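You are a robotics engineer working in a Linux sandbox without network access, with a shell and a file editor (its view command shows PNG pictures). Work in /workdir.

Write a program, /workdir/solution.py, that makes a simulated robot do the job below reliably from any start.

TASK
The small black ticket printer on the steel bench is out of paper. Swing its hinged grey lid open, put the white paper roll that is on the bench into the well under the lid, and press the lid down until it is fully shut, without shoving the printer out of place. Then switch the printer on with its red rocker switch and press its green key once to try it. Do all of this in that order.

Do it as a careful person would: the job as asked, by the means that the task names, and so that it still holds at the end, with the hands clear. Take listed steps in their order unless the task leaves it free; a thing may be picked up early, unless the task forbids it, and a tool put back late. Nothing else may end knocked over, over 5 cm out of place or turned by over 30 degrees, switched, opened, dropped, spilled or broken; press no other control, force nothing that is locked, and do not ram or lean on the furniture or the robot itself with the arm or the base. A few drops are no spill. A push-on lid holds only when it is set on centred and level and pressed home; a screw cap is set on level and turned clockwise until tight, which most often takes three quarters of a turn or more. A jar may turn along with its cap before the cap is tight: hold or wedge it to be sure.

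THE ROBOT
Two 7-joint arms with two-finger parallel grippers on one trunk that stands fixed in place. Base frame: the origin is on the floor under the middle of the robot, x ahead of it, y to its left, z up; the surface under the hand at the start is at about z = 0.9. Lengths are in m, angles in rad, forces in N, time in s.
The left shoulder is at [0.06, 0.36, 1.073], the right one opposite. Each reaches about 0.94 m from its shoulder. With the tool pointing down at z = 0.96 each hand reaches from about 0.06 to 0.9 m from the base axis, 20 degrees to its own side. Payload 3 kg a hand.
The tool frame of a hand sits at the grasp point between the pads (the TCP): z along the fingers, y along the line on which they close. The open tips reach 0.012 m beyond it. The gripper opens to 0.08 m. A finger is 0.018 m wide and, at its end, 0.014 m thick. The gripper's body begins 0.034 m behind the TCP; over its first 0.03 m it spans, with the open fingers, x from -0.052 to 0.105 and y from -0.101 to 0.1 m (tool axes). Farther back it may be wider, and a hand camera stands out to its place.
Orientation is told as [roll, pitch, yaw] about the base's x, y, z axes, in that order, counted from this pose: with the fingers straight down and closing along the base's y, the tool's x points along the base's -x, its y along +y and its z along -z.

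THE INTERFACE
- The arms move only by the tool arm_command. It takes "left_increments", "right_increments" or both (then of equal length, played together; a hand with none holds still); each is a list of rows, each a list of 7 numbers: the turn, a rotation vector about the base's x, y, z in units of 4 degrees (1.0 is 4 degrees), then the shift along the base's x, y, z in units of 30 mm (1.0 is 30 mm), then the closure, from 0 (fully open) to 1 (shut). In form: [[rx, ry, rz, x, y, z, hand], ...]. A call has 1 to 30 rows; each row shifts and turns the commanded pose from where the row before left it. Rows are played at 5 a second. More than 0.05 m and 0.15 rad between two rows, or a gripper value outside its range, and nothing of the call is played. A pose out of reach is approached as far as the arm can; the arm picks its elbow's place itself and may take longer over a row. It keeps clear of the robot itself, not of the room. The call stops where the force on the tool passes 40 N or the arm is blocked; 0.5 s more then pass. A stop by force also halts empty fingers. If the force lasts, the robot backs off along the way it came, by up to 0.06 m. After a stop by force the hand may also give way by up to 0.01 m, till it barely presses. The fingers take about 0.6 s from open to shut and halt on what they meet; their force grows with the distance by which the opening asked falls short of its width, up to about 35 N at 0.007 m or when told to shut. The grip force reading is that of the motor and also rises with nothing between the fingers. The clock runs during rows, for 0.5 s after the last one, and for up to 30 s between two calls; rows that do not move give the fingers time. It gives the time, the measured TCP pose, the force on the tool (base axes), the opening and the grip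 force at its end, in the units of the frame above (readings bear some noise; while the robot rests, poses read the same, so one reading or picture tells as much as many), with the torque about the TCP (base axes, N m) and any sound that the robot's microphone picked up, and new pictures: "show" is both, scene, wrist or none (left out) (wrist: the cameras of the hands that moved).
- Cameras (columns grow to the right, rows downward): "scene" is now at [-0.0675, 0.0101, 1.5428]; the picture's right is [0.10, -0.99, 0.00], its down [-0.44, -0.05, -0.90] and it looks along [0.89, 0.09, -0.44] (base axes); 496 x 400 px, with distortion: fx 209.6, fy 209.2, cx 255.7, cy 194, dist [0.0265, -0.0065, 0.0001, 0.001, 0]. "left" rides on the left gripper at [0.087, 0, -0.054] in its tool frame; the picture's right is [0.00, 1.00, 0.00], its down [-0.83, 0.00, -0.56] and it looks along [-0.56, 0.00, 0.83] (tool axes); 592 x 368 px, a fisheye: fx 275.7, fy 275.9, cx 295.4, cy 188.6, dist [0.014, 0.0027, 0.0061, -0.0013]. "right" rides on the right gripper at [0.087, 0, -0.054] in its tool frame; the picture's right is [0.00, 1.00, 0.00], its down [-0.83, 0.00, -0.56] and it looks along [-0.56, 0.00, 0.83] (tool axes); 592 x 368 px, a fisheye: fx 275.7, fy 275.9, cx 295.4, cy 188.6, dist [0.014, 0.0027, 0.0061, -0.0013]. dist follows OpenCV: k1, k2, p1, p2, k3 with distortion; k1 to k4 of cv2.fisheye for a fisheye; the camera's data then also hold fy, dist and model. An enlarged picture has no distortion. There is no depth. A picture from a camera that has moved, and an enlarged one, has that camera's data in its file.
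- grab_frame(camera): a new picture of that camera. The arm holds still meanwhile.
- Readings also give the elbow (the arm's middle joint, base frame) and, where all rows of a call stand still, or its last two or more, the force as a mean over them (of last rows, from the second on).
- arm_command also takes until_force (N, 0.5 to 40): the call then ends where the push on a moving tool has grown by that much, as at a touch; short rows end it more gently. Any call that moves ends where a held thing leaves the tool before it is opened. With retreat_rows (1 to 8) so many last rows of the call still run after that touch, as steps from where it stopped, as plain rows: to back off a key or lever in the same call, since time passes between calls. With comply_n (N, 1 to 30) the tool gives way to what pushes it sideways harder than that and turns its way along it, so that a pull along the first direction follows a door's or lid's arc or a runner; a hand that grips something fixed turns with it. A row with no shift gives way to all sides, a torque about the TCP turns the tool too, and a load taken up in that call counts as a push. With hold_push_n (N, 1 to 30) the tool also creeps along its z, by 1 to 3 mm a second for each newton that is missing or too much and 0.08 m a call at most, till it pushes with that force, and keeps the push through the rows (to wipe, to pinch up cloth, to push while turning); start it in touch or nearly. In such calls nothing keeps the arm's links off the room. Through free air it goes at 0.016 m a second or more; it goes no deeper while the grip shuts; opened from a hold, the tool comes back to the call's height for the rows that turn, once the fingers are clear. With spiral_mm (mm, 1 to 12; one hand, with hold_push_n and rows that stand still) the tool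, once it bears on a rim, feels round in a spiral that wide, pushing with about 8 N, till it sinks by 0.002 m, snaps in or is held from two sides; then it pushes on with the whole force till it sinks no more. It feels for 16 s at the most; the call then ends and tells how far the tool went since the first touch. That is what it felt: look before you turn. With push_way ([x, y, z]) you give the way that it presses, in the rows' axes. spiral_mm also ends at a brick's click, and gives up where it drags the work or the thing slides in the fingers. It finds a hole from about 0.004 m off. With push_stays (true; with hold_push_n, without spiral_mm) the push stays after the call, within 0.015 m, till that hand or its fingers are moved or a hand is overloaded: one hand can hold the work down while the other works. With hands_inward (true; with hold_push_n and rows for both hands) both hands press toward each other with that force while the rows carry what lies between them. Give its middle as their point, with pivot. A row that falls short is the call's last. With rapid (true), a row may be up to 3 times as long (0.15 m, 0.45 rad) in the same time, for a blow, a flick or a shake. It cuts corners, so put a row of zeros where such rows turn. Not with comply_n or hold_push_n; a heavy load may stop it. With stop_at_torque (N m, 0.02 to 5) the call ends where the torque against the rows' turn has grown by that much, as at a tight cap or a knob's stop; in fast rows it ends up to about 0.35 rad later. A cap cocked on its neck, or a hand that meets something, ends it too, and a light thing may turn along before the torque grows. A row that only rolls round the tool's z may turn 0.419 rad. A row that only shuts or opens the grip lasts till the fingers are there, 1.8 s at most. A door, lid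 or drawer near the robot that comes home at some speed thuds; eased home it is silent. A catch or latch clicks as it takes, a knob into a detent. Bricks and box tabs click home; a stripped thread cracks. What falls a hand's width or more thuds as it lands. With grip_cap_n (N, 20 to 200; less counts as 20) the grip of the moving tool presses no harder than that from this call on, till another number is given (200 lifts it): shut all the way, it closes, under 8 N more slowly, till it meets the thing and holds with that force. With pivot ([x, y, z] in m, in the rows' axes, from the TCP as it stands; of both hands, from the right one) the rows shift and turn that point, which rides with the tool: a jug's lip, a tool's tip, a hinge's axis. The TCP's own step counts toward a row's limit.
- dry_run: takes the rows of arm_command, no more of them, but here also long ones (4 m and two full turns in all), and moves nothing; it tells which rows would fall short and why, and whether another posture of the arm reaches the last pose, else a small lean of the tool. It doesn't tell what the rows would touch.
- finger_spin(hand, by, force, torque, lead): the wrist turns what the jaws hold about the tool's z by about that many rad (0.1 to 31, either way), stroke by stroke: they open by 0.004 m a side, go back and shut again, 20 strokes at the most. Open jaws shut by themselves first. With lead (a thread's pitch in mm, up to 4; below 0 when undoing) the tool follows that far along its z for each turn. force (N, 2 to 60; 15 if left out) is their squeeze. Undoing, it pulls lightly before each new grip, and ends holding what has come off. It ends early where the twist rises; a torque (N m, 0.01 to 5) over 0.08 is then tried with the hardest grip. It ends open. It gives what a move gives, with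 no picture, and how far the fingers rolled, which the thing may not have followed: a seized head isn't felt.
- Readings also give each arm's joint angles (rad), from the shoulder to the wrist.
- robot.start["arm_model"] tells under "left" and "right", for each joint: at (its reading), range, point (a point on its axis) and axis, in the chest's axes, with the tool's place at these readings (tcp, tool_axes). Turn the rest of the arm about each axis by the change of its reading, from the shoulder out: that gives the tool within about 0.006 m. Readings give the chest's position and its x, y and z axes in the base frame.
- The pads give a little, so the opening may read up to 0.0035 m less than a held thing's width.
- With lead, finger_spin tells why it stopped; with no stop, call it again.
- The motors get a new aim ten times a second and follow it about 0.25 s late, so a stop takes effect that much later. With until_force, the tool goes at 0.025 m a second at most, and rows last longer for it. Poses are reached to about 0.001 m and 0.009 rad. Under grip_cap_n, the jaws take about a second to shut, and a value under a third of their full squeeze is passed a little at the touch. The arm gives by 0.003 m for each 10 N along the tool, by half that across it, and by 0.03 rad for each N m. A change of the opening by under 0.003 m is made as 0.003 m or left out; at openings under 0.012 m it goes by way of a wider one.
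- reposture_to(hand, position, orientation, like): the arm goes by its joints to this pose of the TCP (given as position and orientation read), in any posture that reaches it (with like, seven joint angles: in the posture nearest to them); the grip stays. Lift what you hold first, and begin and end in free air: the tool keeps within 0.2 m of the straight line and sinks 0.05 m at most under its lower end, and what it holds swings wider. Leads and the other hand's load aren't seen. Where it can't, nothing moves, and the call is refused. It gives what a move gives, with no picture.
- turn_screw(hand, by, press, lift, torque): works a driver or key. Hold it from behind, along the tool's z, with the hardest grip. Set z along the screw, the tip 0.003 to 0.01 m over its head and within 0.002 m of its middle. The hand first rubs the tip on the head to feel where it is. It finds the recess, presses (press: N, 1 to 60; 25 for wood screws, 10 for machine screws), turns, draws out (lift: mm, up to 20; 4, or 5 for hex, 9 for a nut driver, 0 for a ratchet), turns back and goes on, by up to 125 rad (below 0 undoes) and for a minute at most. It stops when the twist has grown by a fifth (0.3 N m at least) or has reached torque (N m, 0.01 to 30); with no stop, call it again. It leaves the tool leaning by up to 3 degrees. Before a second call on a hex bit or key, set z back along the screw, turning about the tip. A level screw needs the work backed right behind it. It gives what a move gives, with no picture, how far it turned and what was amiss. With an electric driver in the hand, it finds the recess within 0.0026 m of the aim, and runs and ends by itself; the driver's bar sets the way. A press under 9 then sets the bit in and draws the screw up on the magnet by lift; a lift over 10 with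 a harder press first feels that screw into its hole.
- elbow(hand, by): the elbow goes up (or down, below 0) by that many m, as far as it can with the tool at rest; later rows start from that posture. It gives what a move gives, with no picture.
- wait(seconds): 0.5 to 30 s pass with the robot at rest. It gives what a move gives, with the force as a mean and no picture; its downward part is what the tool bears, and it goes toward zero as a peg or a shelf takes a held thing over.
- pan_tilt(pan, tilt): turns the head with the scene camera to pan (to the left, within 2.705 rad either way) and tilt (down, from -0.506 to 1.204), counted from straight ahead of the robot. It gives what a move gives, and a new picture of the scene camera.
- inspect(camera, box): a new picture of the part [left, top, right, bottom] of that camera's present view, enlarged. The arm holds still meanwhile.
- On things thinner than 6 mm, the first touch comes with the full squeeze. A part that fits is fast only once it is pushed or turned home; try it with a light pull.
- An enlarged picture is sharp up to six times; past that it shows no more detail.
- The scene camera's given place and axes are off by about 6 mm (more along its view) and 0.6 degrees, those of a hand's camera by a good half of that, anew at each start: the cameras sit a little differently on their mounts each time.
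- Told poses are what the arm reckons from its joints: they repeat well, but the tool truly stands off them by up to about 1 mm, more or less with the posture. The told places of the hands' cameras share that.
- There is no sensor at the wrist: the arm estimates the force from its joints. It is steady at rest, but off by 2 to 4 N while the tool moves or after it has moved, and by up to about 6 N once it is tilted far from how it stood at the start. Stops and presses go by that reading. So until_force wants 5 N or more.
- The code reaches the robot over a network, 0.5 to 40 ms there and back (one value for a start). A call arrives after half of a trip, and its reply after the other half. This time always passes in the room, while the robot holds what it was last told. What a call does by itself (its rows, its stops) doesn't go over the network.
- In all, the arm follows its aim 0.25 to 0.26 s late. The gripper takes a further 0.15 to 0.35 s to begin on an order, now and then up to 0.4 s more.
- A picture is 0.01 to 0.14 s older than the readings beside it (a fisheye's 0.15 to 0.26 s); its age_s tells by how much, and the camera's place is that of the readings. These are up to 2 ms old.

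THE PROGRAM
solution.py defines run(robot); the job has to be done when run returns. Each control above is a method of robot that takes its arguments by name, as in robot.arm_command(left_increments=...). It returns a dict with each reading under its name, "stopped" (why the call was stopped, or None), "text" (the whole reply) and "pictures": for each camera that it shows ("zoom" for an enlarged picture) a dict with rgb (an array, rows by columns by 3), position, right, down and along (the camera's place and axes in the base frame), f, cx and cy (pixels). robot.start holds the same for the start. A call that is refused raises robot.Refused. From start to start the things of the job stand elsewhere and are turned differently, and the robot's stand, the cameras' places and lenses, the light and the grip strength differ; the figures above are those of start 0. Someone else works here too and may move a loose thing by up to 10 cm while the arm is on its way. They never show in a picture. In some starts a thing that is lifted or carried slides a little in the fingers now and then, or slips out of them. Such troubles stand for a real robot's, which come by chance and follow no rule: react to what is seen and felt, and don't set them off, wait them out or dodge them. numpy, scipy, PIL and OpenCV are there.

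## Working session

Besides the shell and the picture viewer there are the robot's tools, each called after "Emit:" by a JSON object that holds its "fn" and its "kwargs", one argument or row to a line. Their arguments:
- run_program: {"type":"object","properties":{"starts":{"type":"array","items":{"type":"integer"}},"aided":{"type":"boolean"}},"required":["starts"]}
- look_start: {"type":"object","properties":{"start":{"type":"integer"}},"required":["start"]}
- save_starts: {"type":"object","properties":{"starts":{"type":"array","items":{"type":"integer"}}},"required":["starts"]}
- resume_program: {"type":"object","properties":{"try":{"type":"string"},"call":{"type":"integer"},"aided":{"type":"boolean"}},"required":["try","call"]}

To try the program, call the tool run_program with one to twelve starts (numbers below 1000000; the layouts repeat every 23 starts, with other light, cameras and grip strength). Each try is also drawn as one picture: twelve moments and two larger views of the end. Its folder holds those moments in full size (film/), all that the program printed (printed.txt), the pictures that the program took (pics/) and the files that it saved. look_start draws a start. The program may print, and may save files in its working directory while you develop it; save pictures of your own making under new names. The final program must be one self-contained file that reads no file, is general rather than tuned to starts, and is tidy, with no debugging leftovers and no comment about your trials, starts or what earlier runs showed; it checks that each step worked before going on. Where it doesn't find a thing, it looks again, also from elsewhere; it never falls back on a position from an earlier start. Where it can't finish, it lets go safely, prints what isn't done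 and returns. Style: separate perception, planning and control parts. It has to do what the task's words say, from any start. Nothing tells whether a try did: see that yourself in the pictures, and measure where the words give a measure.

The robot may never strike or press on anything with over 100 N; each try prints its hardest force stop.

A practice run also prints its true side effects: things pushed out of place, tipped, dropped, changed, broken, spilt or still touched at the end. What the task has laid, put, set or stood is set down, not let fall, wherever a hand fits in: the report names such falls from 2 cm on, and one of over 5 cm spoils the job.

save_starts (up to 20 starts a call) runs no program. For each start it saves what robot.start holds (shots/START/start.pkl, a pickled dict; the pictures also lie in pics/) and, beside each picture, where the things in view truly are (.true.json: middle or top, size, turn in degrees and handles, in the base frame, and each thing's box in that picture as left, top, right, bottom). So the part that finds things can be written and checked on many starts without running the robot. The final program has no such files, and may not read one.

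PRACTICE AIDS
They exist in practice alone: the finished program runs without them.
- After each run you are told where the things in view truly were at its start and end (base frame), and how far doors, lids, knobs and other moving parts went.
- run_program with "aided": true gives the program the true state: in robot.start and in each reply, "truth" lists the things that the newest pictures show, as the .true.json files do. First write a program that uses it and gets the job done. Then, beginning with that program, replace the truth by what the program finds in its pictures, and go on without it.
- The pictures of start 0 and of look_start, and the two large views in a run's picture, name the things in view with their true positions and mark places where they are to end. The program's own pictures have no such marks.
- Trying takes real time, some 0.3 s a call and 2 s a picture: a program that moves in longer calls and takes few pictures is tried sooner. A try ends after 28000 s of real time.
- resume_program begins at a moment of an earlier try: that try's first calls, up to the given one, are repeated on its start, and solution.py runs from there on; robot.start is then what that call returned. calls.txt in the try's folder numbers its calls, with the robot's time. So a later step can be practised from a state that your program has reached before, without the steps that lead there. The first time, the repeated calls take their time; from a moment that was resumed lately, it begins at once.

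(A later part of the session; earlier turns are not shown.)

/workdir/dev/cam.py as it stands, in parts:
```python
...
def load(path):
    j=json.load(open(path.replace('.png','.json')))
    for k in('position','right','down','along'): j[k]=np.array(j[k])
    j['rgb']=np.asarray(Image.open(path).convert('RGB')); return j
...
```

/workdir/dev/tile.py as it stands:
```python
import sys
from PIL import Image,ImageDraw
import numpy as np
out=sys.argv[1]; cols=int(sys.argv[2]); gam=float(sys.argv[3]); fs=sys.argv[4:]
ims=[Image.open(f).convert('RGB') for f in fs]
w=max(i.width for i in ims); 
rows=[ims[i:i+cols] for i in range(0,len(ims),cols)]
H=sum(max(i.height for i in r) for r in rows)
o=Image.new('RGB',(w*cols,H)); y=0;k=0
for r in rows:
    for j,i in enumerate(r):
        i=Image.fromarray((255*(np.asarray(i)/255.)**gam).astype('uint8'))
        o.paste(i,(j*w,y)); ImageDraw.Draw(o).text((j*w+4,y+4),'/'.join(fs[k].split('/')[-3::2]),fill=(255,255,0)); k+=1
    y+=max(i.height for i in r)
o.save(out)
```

Emit:
{"fn": "resume_program", "kwargs": {
  "try": "009_start0",
  "call": 22,
  "aided": true
}}

```text
start 0: the program ran to its end; ended at 92 s after 48 calls; force stops 0; side effects: none; picture: runs/010_start0/film.png
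truly, at the start (base frame, m): printer lid middle [0.78, -0.16, 0.979], turned to -0.0 degrees (shut 0.0, open 100.0); ticket paper roll middle [0.538, 0.011, 0.93], turned -85.0 degrees; printer power switch middle [0.684, -0.125, 0.975], turned to 8.0 degrees (shut 8.0, open -8.0); green print key middle [0.684, -0.19, 0.974], slid to -0.0 (shut 0.0, open 0.004); measuring jug middle [0.57, 0.235, 0.972], turned -110.0 degrees; ticket printer middle [0.747, -0.16, 0.937], turned -90.0 degrees
truly, at the end (base frame, m): printer lid middle [0.781, -0.161, 0.979], turned to -0.0 degrees (shut 0.0, open 100.0); ticket paper roll middle [0.783, -0.162, 0.938], turned 180.0 degrees; printer power switch middle [0.685, -0.125, 0.975], turned to -8.0 degrees (shut 8.0, open -8.0); green print key middle [0.685, -0.19, 0.974], slid to -0.0 (shut 0.0, open 0.004); ticket printer middle [0.748, -0.161, 0.937], turned -90.0 degrees; ticket printer cord middle [0.917, -0.268, 0.945]; ticket printer plug middle [0.969, -0.31, 1.06], turned -90.0 degrees; measuring jug middle [0.57, 0.235, 0.972], turned -110.0 degrees
truly, parts that move: printer lid turns from 0 (shut) to 100 (open) degrees: -0 at the start, -0 to 99.5 on the way, -0 at the end; printer power switch turns from 8 (shut) to -8 (open) degrees: 8 at the start, -8 to 8 on the way, -8 at the end; green print key slides from 0 (shut) to 4 (open) mm: -0 at the start, -0 to 3.5 on the way, -0 at the end; price checker switch turns from 8 (shut) to -8 (open) degrees: -8 at the start, -8 to -8 on the way, -8 at the end
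', [0.748, -0.161, 0.937], -90.0, 0)
r t 70.6 p [0.7603, -0.1606, 1.13] ('e', [0.3, -0.6, 0.0]) o [ 0. -8. -0.] F [-2.2, -0.5, 1.1] w 0.0658 0.0 q4 1.26 
        ('roll', [0.783, -0.162, 0.938], 180.0, 90) ('printer', [0.748, -0.161, 0.937], -90.0, 0)
r t 72.3 p [0.8206, -0.1601, 1.1396] ('e', [0.6, -0.1, -0.4]) o [  0. -45.   0.] F [-3.6, 0.6, -0.2] w 0.0688 0.0 q4 1.581 
r t 73.6 p [0.8955, -0.1614, 1.1137] ('e', [0.7, -0.4, -0.3]) o [  0. -45.   0.] F [-3.1, 0.2, 0.3] w 0.0688 0.0 q4 1.204 
r t 74.8 p [0.8913, -0.1619, 1.093] ('e', [0.1, -0.9, -0.3]) o [  0. -45.   0.] F [-3.1, 0.0, 1.2] w 0.0688 0.1 q4 1.253 
r t 76.1 p [0.8594, -0.1616, 1.1003] ('e', [0.3, -0.6, -0.1]) o [  0. -37.   0.] F [-1.2, 0.4, 0.7] w 0.0688 0.1 q4 1.34 
        ('lid', 89.3) ('printer', [0.748, -0.161, 0.937], -90.0, 0)
r t 77.5 p [0.8269, -0.1622, 1.0996] ('e', [0.6, -1.2, 0.6]) o [  0. -30.   0.] F [-0.1, 0.1, 0.1] w 0.0688 0.1 q4 1.408 
        ('lid', 74.1) ('printer', [0.748, -0.161, 0.937], -90.0, 0)
r t 78.6 p [0.8059, -0.161, 1.0943] ('e', [0.8, 0.0, 0.9]) o [  0. -25.   0.] F [-0.7, 0.2, 0.9] w 0.0688 0.0 q4 1.449 
        ('lid', 58.5) ('printer', [0.748, -0.161, 0.937], -90.0, 0)
r t 80.7 p [0.6965, -0.1254, 1.0101] ('e', [0.5, -0.4, 0.1]) o [ -0. -15.   0.] F [-0.79, -0.45, -0.21] w 0.0 27.3 q4 1.833  heard: click
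r t 82.7 p [0.6976, -0.1256, 0.9917] ('e', [1.6, -0.6, 4.7]) o [ -0. -15.   0.] F [-1.4, 0.4, 2.7] w 0.0 27.6 q4 1.843 stopped in row 6 (right hand): the force on the tool changed by as much as was asked; the commanded pose now lies on the row's line, as far along as the tool got heard: click
r t 83.5 p [0.6957, -0.1246, 1.0096] ('e', [-0.3, 0.4, -0.4]) o [  0. -15.  -0.] F [-0.7, -0.3, -0.7] w 0.0 27.4 q4 1.833 
r t 84.6 p [0.6883, -0.1902, 1.0101] ('e', [-0.7, -0.2, 0.1]) o [  0. -15.   0.] F [-0.1, 1.0, -0.9] w 0.0 26.8 q4 1.96 
r t 86.7 p [0.6881, -0.1896, 0.989] ('e', [-0.9, 0.4, 6.0]) o [  0. -15.   0.] F [-0.7, 0.4, 2.1] w 0.0 27.2 q4 1.972 stopped in row 7 (right hand): the force on the tool changed by as much as was asked; the commanded pose now lies on the row's line, as far along as the tool got heard: click
r t 87.6 p [0.6802, -0.1804, 1.029] ('e', [0.2, -0.4, -1.0]) o [  0. -15.   0.] F [-1.5, 0.7, -1.9] w 0.0 26.8 q4 1.962 
r t 89.0 p [0.6202, -0.1605, 1.049] ('e', [0.2, -0.5, -1.0]) o [  0. -15.  -0.] F [-1.4, 0.4, -0.7] w 0.08 0.1 q4 2.138 
r t 91.5 p [0.6203, -0.1605, 1.049]  o [  0. -15.   0.] F [-1.43, 0.55, -0.84] w 0.08 0.0 q4 2.136
```

```bash
cd /workdir; cat > dev/pr.sh <<'E'
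cut -c1-300 $1/printed.txt | awk '{ if ($0 ~ /^    /) printf "%s", $0; else printf "\n%s", $0}' | grep -v '^$' | sed 's/  */ /g; s/; the commanded pose now.*tool got//'
E
sh dev/pr.sh runs/010_start0; cd runs/010_start0/pics;  python3 ../../../dev/tile.py /workdir/dev/t.png 3 1 $(ls *.png | grep -v ^000)
```

```text
r t 36.4 p [0.4792, 0.0111, 1.0447] ('e', [-0.9, 0.1, 0.8]) o [ 0. -40. -1.] F [-2.2, -0.4, 0.4] w 0.0795 0.1 q4 2.363 
r t 37.6 p [0.5056, 0.0116, 0.9835] ('e', [-0.3, 0.6, 0.2]) o [ 0. -40. -1.] F [-2.9, 0.3, 0.9] w 0.0795 0.0 q4 2.3 
r t 38.8 p [0.5384, 0.0114, 0.9448] ('e', [0.4, 0.4, -0.2]) o [ 0. -40. -1.] F [-2.7, 0.0, 0.2] w 0.0795 0.0 q4 2.206 
r t 40.4 p [0.5379, 0.0113, 0.9447] ('e', [-0.1, 0.3, -0.3]) o [ 0. -40. -0.] F [-2.7, 0.21, -0.52] w 0.0533 35.6 q4 2.208 
r t 41.4 p [0.5375, 0.0115, 0.9744] ('e', [-0.5, 0.5, -0.6]) o [ 0. -40. -1.] F [-3.1, 0.5, -1.4] w 0.0533 34.3 q4 2.222 
r t 43.7 p [0.5194, -0.03, 0.9651] ('e', [-0.6, 0.0, 0.1]) o [ 0. 0. -40.] F [-0.3, 0.3, -0.7] w 0.0533 34.9 q4 2.124 
r t 46.5 p [0.5198, -0.0496, 0.946] ('e', [-0.2, 0.4, 1.0]) o [ 0. 50. -90.] F [-0.1, -1.9, -3.3] w 0.0533 35.4 q4 2.33 ('roll', [0.52, -0.036, 0.946], 180.0, 90) ('printer', [0.748, -0.161, 0.937], -90.0, 0)
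r t 48.4 p [0.5201, -0.0501, 0.9265] ('e', [0.1, -0.1, 6.5]) o [ 0. 50. -90.] F [-1.1, -2.2, -1.3] w 0.0533 35.3 q4 2.323 stopped in row 7 (right hand): the force on the tool changed by as much as was asked ('roll', [0.521, -0.037, 0.927], 180.0, 90) ('printer', [0.748, -0.161, 0.937], -90.0, 0)
r t 50.0 p [0.5201, -0.05, 0.9265] ('e', [0.0, 0.1, 0.0]) o [ 0. 50. -90.] F [-1.25, -2.0, -1.36] w 0.08 0.1 q4 2.323 ('roll', [0.517, -0.037, 0.927], 180.0, 90) ('printer', [0.748, -0.161, 0.937], -90.0, 0)
r t 51.1 p [0.5188, -0.0963, 0.995] ('e', [-1.0, -0.1, 0.1]) o [ 0. 50. -90.] F [-0.8, -2.6, -2.4] w 0.08 0.1 q4 2.384 ('roll', [0.517, -0.037, 0.927], 180.0, 90) ('printer', [0.748, -0.161, 0.937], -90.0, 0)
r t 54.9 p [0.5, -0.0396, 1.0306] ('e', [0.0, 0.4, 0.6]) o [-1. -8. -0.] F [-0.6, -0.8, -1.3] w 0.08 0.1 q4 2.225 ('roll', [0.517, -0.037, 0.927], 180.0, 90) ('printer', [0.748, -0.161, 0.937], -90.0, 0)
{'name': 'ticket paper roll', 'centre': [0.517, -0.037, 0.927], 'size': [0.054, 0.054, 0.06], 'yaw': 180.0, 'tilt': 90, 'foot_top_z': [0.895, 0.959]}
r t 55.9 p [0.5167, -0.0364, 0.9772] ('e', [-0.3, 0.6, 0.2]) o [-1. -8. -0.] F [-0.7, 0.3, 1.2] w 0.08 0.0 q4 2.218 
r t 57.2 p [0.5169, -0.0362, 0.9472] ('e', [-0.1, 0.8, 0.2]) o [-1. -8. -0.] F [-1.0, 1.2, 1.0] w 0.08 0.0 q4 2.234 
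r t 58.9 p [0.5169, -0.0362, 0.9472] ('e', [-0.1, 0.8, 0.2]) o [-1. -8. -0.] F [-0.84, 1.19, 0.96] w 0.0598 35.3 q4 2.232 
r t 60.2 p [0.517, -0.0372, 1.047] ('e', [0.0, -0.2, -0.0]) o [-0. -8. -0.] F [-0.7, 0.3, -2.1] w 0.0598 34.9 q4 2.152 
r t 62.8 p [0.7818, -0.1611, 1.0475] ('e', [-0.2, -0.1, 0.5]) o [-0. -8. -0.] F [-1.3, 0.0, -1.4] w 0.0598 35.4 q4 1.3 ('roll', [0.782, -0.162, 1.027], 180.0, 90) ('printer', [0.748, -0.161, 0.937], -90.0, 0)
r t 64.1 p [0.782, -0.1607, 0.9812] ('e', [0.0, 0.3, 1.2]) o [-0. -8. -0.] F [-0.3, 0.2, -1.4] w 0.0598 34.9 q4 1.386 
r t 66.2 p [0.7813, -0.1604, 0.9584] ('e', [-0.7, 0.6, 8.4]) o [-0. -8. -0.] F [-0.5, -0.2, 0.7] w 0.0598 34.8 q4 1.407 stopped in row 7 (right hand): the force on the tool changed by as much as was asked ('roll', [0.781, -0.162, 0.938], 180.0, 90) ('printer', [0.748, -0.161, 0.937], -90.0, 0)
r t 67.7 p [0.7824, -0.1598, 0.959] ('e', [1.1, 0.6, 0.6]) o [-0. -8. -0.] F [-0.6, 0.75, 1.42] w 0.065 0.0 q4 1.4 ('roll', [0.783, -0.162, 0.938], 180.0, 90) ('printer', [0.748, -0.161, 0.937], -90.0, 0)
r t 69.3 p [0.7824, -0.1616, 1.0198] ('e', [0.4, -0.6, -0.2]) o [ 0. -8. -0.] F [-0.9, 0.4, -0.4] w 0.0658 0.1 q4 1.344 ('roll', [0.783, -0.162, 0.938], 180.0, 90) ('printer', [0.748, -0.161, 0.937], -90.0, 0)
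r t 70.6 p [0.7603, -0.1606, 1.13] ('e', [0.3, -0.6, 0.0]) o [ 0. -8. -0.] F [-2.2, -0.5, 1.1] w 0.0658 0.0 q4 1.26 ('roll', [0.783, -0.162, 0.938], 180.0, 90) ('printer', [0.748, -0.161, 0.937], -90.0, 0)
r t 72.3 p [0.8206, -0.1601, 1.1396] ('e', [0.6, -0.1, -0.4]) o [ 0. -45. 0.] F [-3.6, 0.6, -0.2] w 0.0688 0.0 q4 1.581 
r t 73.6 p [0.8955, -0.1614, 1.1137] ('e', [0.7, -0.4, -0.3]) o [ 0. -45. 0.] F [-3.1, 0.2, 0.3] w 0.0688 0.0 q4 1.204 
r t 74.8 p [0.8913, -0.1619, 1.093] ('e', [0.1, -0.9, -0.3]) o [ 0. -45. 0.] F [-3.1, 0.0, 1.2] w 0.0688 0.1 q4 1.253 
r t 76.1 p [0.8594, -0.1616, 1.1003] ('e', [0.3, -0.6, -0.1]) o [ 0. -37. 0.] F [-1.2, 0.4, 0.7] w 0.0688 0.1 q4 1.34 ('lid', 89.3) ('printer', [0.748, -0.161, 0.937], -90.0, 0)
r t 77.5 p [0.8269, -0.1622, 1.0996] ('e', [0.6, -1.2, 0.6]) o [ 0. -30. 0.] F [-0.1, 0.1, 0.1] w 0.0688 0.1 q4 1.408 ('lid', 74.1) ('printer', [0.748, -0.161, 0.937], -90.0, 0)
r t 78.6 p [0.8059, -0.161, 1.0943] ('e', [0.8, 0.0, 0.9]) o [ 0. -25. 0.] F [-0.7, 0.2, 0.9] w 0.0688 0.0 q4 1.449 ('lid', 58.5) ('printer', [0.748, -0.161, 0.937], -90.0, 0)
r t 80.7 p [0.6965, -0.1254, 1.0101] ('e', [0.5, -0.4, 0.1]) o [ -0. -15. 0.] F [-0.79, -0.45, -0.21] w 0.0 27.3 q4 1.833 heard: click
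r t 82.7 p [0.6976, -0.1256, 0.9917] ('e', [1.6, -0.6, 4.7]) o [ -0. -15. 0.] F [-1.4, 0.4, 2.7] w 0.0 27.6 q4 1.843 stopped in row 6 (right hand): the force on the tool changed by as much as was asked heard: click
r t 83.5 p [0.6957, -0.1246, 1.0096] ('e', [-0.3, 0.4, -0.4]) o [ 0. -15. -0.] F [-0.7, -0.3, -0.7] w 0.0 27.4 q4 1.833 
r t 84.6 p [0.6883, -0.1902, 1.0101] ('e', [-0.7, -0.2, 0.1]) o [ 0. -15. 0.] F [-0.1, 1.0, -0.9] w 0.0 26.8 q4 1.96 
r t 86.7 p [0.6881, -0.1896, 0.989] ('e', [-0.9, 0.4, 6.0]) o [ 0. -15. 0.] F [-0.7, 0.4, 2.1] w 0.0 27.2 q4 1.972 stopped in row 7 (right hand): the force on the tool changed by as much as was asked heard: click
r t 87.6 p [0.6802, -0.1804, 1.029] ('e', [0.2, -0.4, -1.0]) o [ 0. -15. 0.] F [-1.5, 0.7, -1.9] w 0.0 26.8 q4 1.962 
r t 89.0 p [0.6202, -0.1605, 1.049] ('e', [0.2, -0.5, -1.0]) o [ 0. -15. -0.] F [-1.4, 0.4, -0.7] w 0.08 0.1 q4 2.138 
r t 91.5 p [0.6203, -0.1605, 1.049] o [ 0. -15. 0.] F [-1.43, 0.55, -0.84] w 0.08 0.0 q4 2.136 
```

View /workdir/dev/t.png

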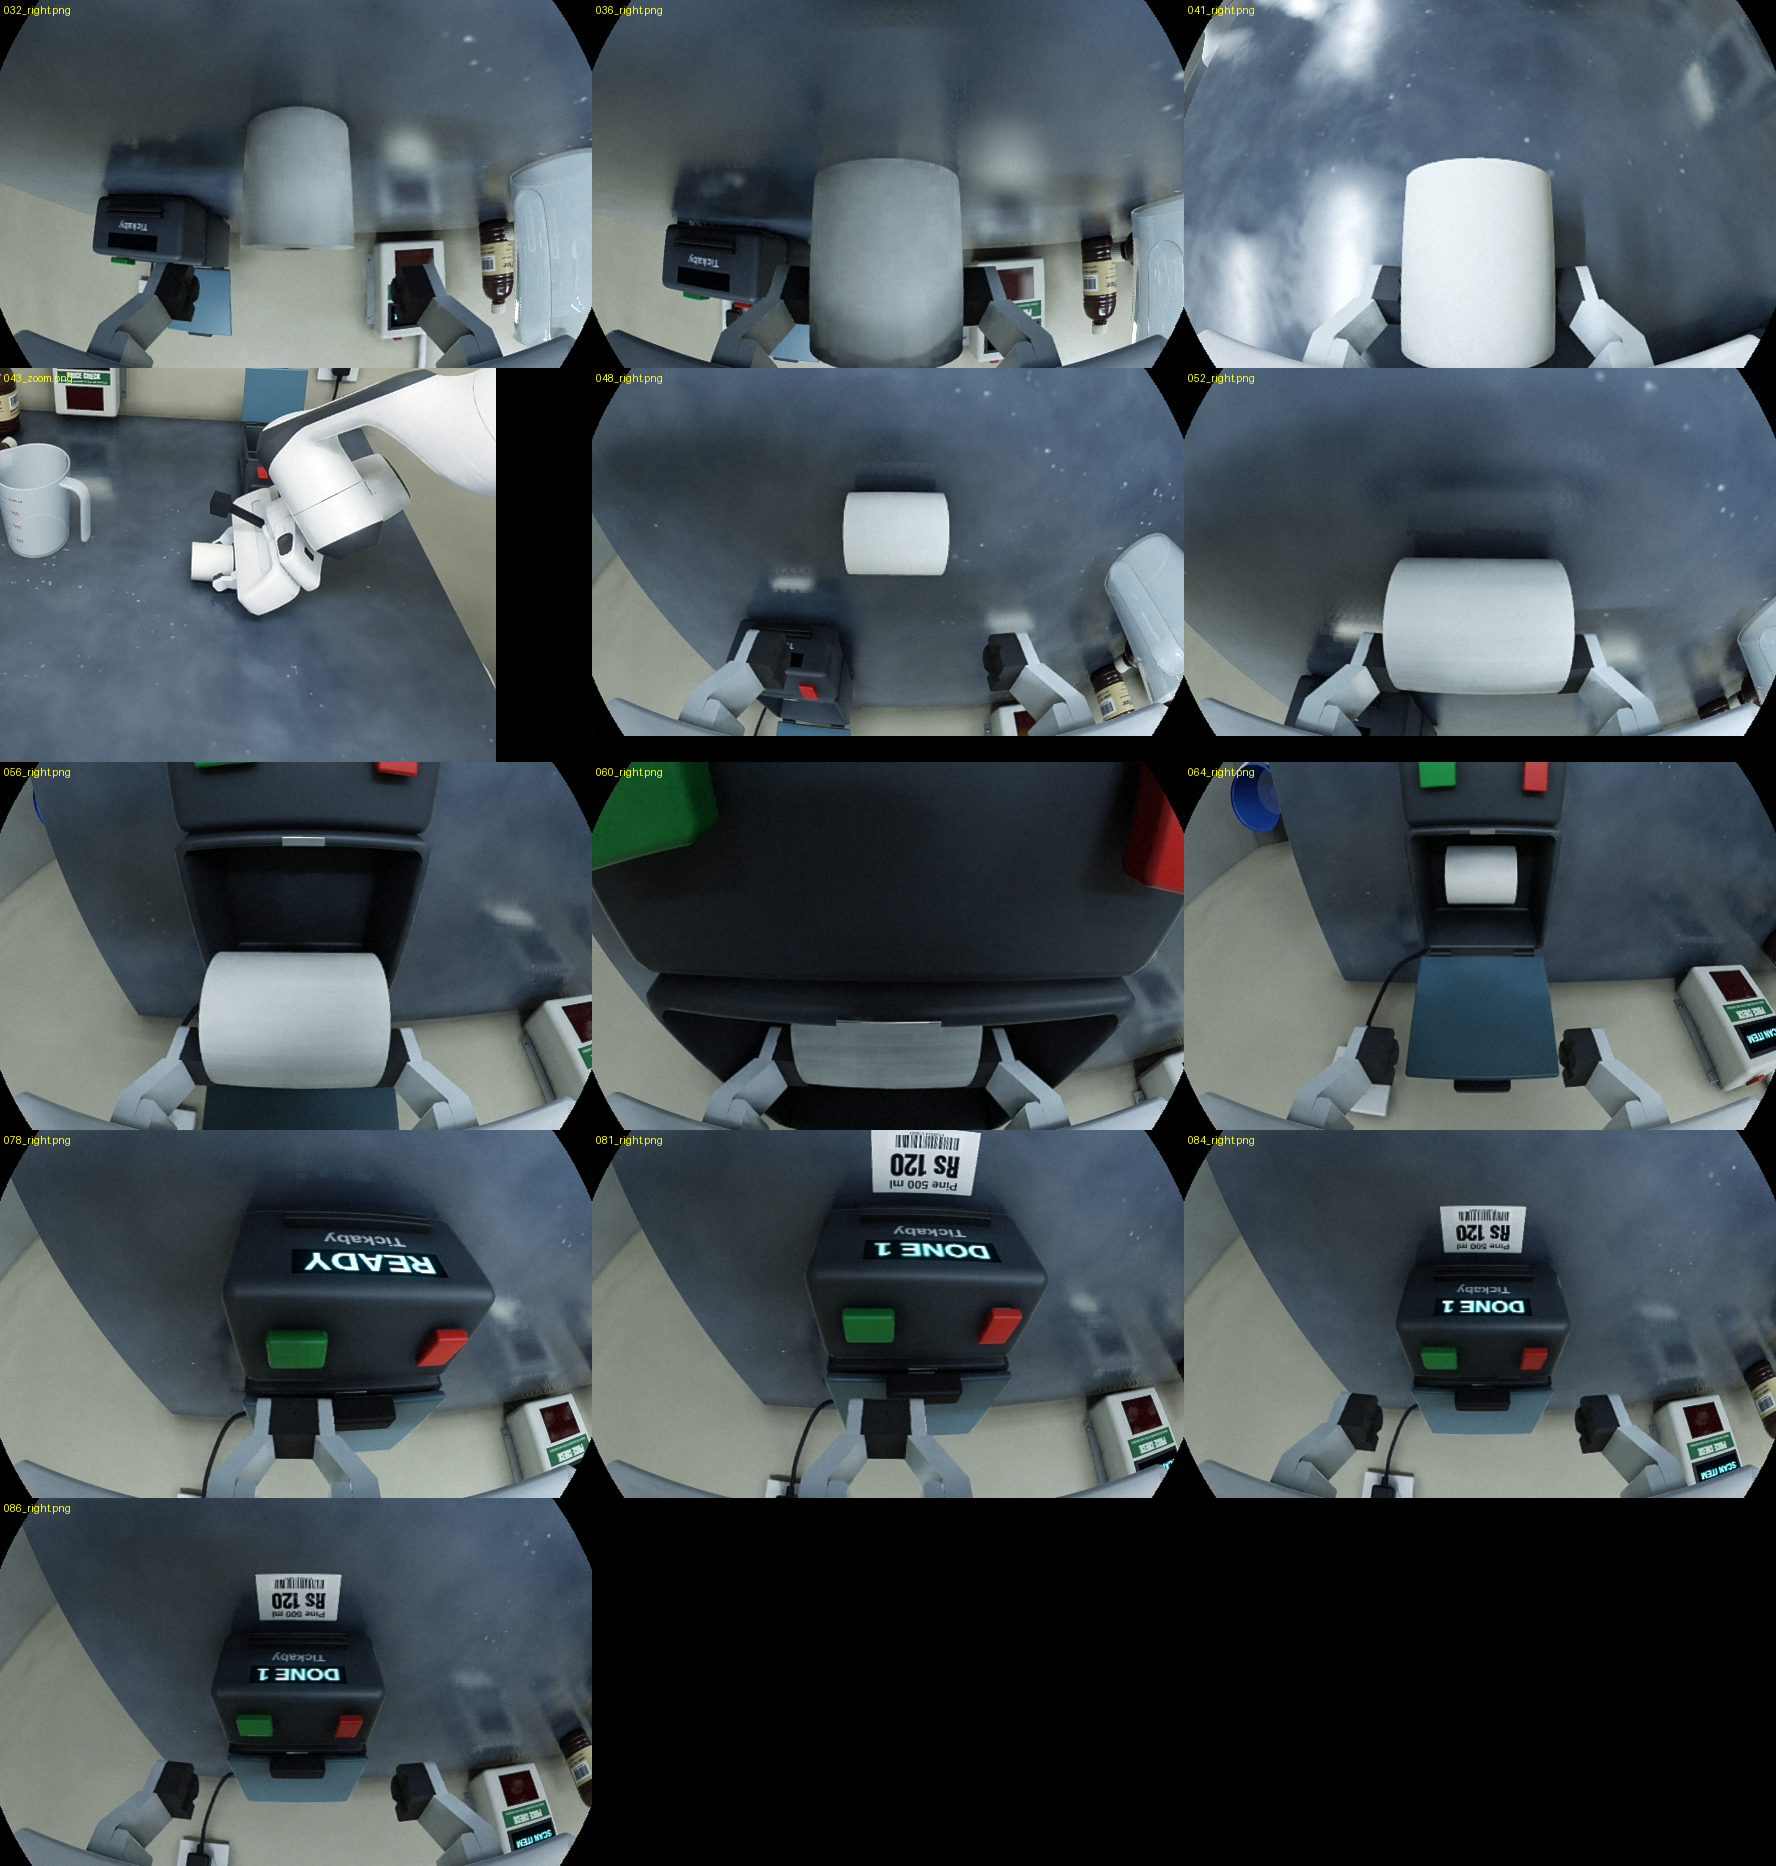

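```bash
cd /workdir; python3 -c "
import pickle,numpy as np,cv2
from PIL import Image
rows=[]
for i in (0,5,7,9,13,19):
    s=pickle.load(open(f'shots/{i}/start.pkl','rb'))
    r=[]
    for c in ('left','right'):
        im=s['pictures'][c]['rgb']
        r+= [im[240:368,70:220],im[240:368,372:522]]
    rows.append(np.hstack(r))
Image.fromarray(cv2.resize(np.vstack(rows),None,fx=2.5,fy=2.5,interpolation=cv2.INTER_CUBIC)).save('dev/t.png')
for i in range(23):
    s=pickle.load(open(f'shots/{i}/start.pkl','rb'))
    print(i,[(p['f'],p['cx'],p['cy'],p['rgb'].shape[:2]) for p in s['pictures'].values()], s['left_gripper_width'])
"
```

```text
0 [(209.6, 255.7, 194.0, (400, 496)), (275.7, 295.4, 188.6, (368, 592)), (275.7, 295.4, 188.6, (368, 592))] 0.08
1 [(230.9, 255.7, 194.0, (400, 496)), (275.7, 295.4, 188.6, (368, 592)), (275.7, 295.4, 188.6, (368, 592))] 0.0799
2 [(255.6, 255.7, 194.0, (400, 496)), (275.7, 295.4, 188.6, (368, 592)), (275.7, 295.4, 188.6, (368, 592))] 0.08
3 [(219.0, 255.7, 194.0, (400, 496)), (275.7, 295.4, 188.6, (368, 592)), (275.7, 295.4, 188.6, (368, 592))] 0.0799
4 [(215.7, 255.7, 194.0, (400, 496)), (275.7, 295.4, 188.6, (368, 592)), (275.7, 295.4, 188.6, (368, 592))] 0.08
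5 [(244.6, 255.7, 194.0, (400, 496)), (275.7, 295.4, 188.6, (368, 592)), (275.7, 295.4, 188.6, (368, 592))] 0.08
6 [(231.0, 255.7, 194.0, (400, 496)), (275.7, 295.4, 188.6, (368, 592)), (275.7, 295.4, 188.6, (368, 592))] 0.08
7 [(224.7, 255.7, 194.0, (400, 496)), (275.7, 295.4, 188.6, (368, 592)), (275.7, 295.4, 188.6, (368, 592))] 0.0801
8 [(201.2, 255.7, 194.0, (400, 496)), (275.7, 295.4, 188.6, (368, 592)), (275.7, 295.4, 188.6, (368, 592))] 0.0799
9 [(193.5, 255.7, 194.0, (400, 496)), (275.7, 295.4, 188.6, (368, 592)), (275.7, 295.4, 188.6, (368, 592))] 0.0801
10 [(214.1, 255.7, 194.0, (400, 496)), (275.7, 295.4, 188.6, (368, 592)), (275.7, 295.4, 188.6, (368, 592))] 0.0799
11 [(196.0, 255.7, 194.0, (400, 496)), (275.7, 295.4, 188.6, (368, 592)), (275.7, 295.4, 188.6, (368, 592))] 0.0801
12 [(204.5, 255.7, 194.0, (400, 496)), (275.7, 295.4, 188.6, (368, 592)), (275.7, 295.4, 188.6, (368, 592))] 0.08
13 [(249.8, 255.7, 194.0, (400, 496)), (275.7, 295.4, 188.6, (368, 592)), (275.7, 295.4, 188.6, (368, 592))] 0.08
14 [(216.5, 255.7, 194.0, (400, 496)), (275.7, 295.4, 188.6, (368, 592)), (275.7, 295.4, 188.6, (368, 592))] 0.0801
15 [(232.2, 255.7, 194.0, (400, 496)), (275.7, 295.4, 188.6, (368, 592)), (275.7, 295.4, 188.6, (368, 592))] 0.0799
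16 [(243.6, 255.7, 194.0, (400, 496)), (275.7, 295.4, 188.6, (368, 592)), (275.7, 295.4, 188.6, (368, 592))] 0.0801
17 [(231.1, 255.7, 194.0, (400, 496)), (275.7, 295.4, 188.6, (368, 592)), (275.7, 295.4, 188.6, (368, 592))] 0.08
18 [(222.2, 255.7, 194.0, (400, 496)), (275.7, 295.4, 188.6, (368, 592)), (275.7, 295.4, 188.6, (368, 592))] 0.08
19 [(215.8, 255.7, 194.0, (400, 496)), (275.7, 295.4, 188.6, (368, 592)), (275.7, 295.4, 188.6, (368, 592))] 0.08
20 [(258.8, 255.7, 194.0, (400, 496)), (275.7, 295.4, 188.6, (368, 592)), (275.7, 295.4, 188.6, (368, 592))] 0.08
21 [(262.5, 255.7, 194.0, (400, 496)), (275.7, 295.4, 188.6, (368, 592)), (275.7, 295.4, 188.6, (368, 592))] 0.08
22 [(217.4, 255.7, 194.0, (400, 496)), (275.7, 295.4, 188.6, (368, 592)), (275.7, 295.4, 188.6, (368, 592))] 0.08
```

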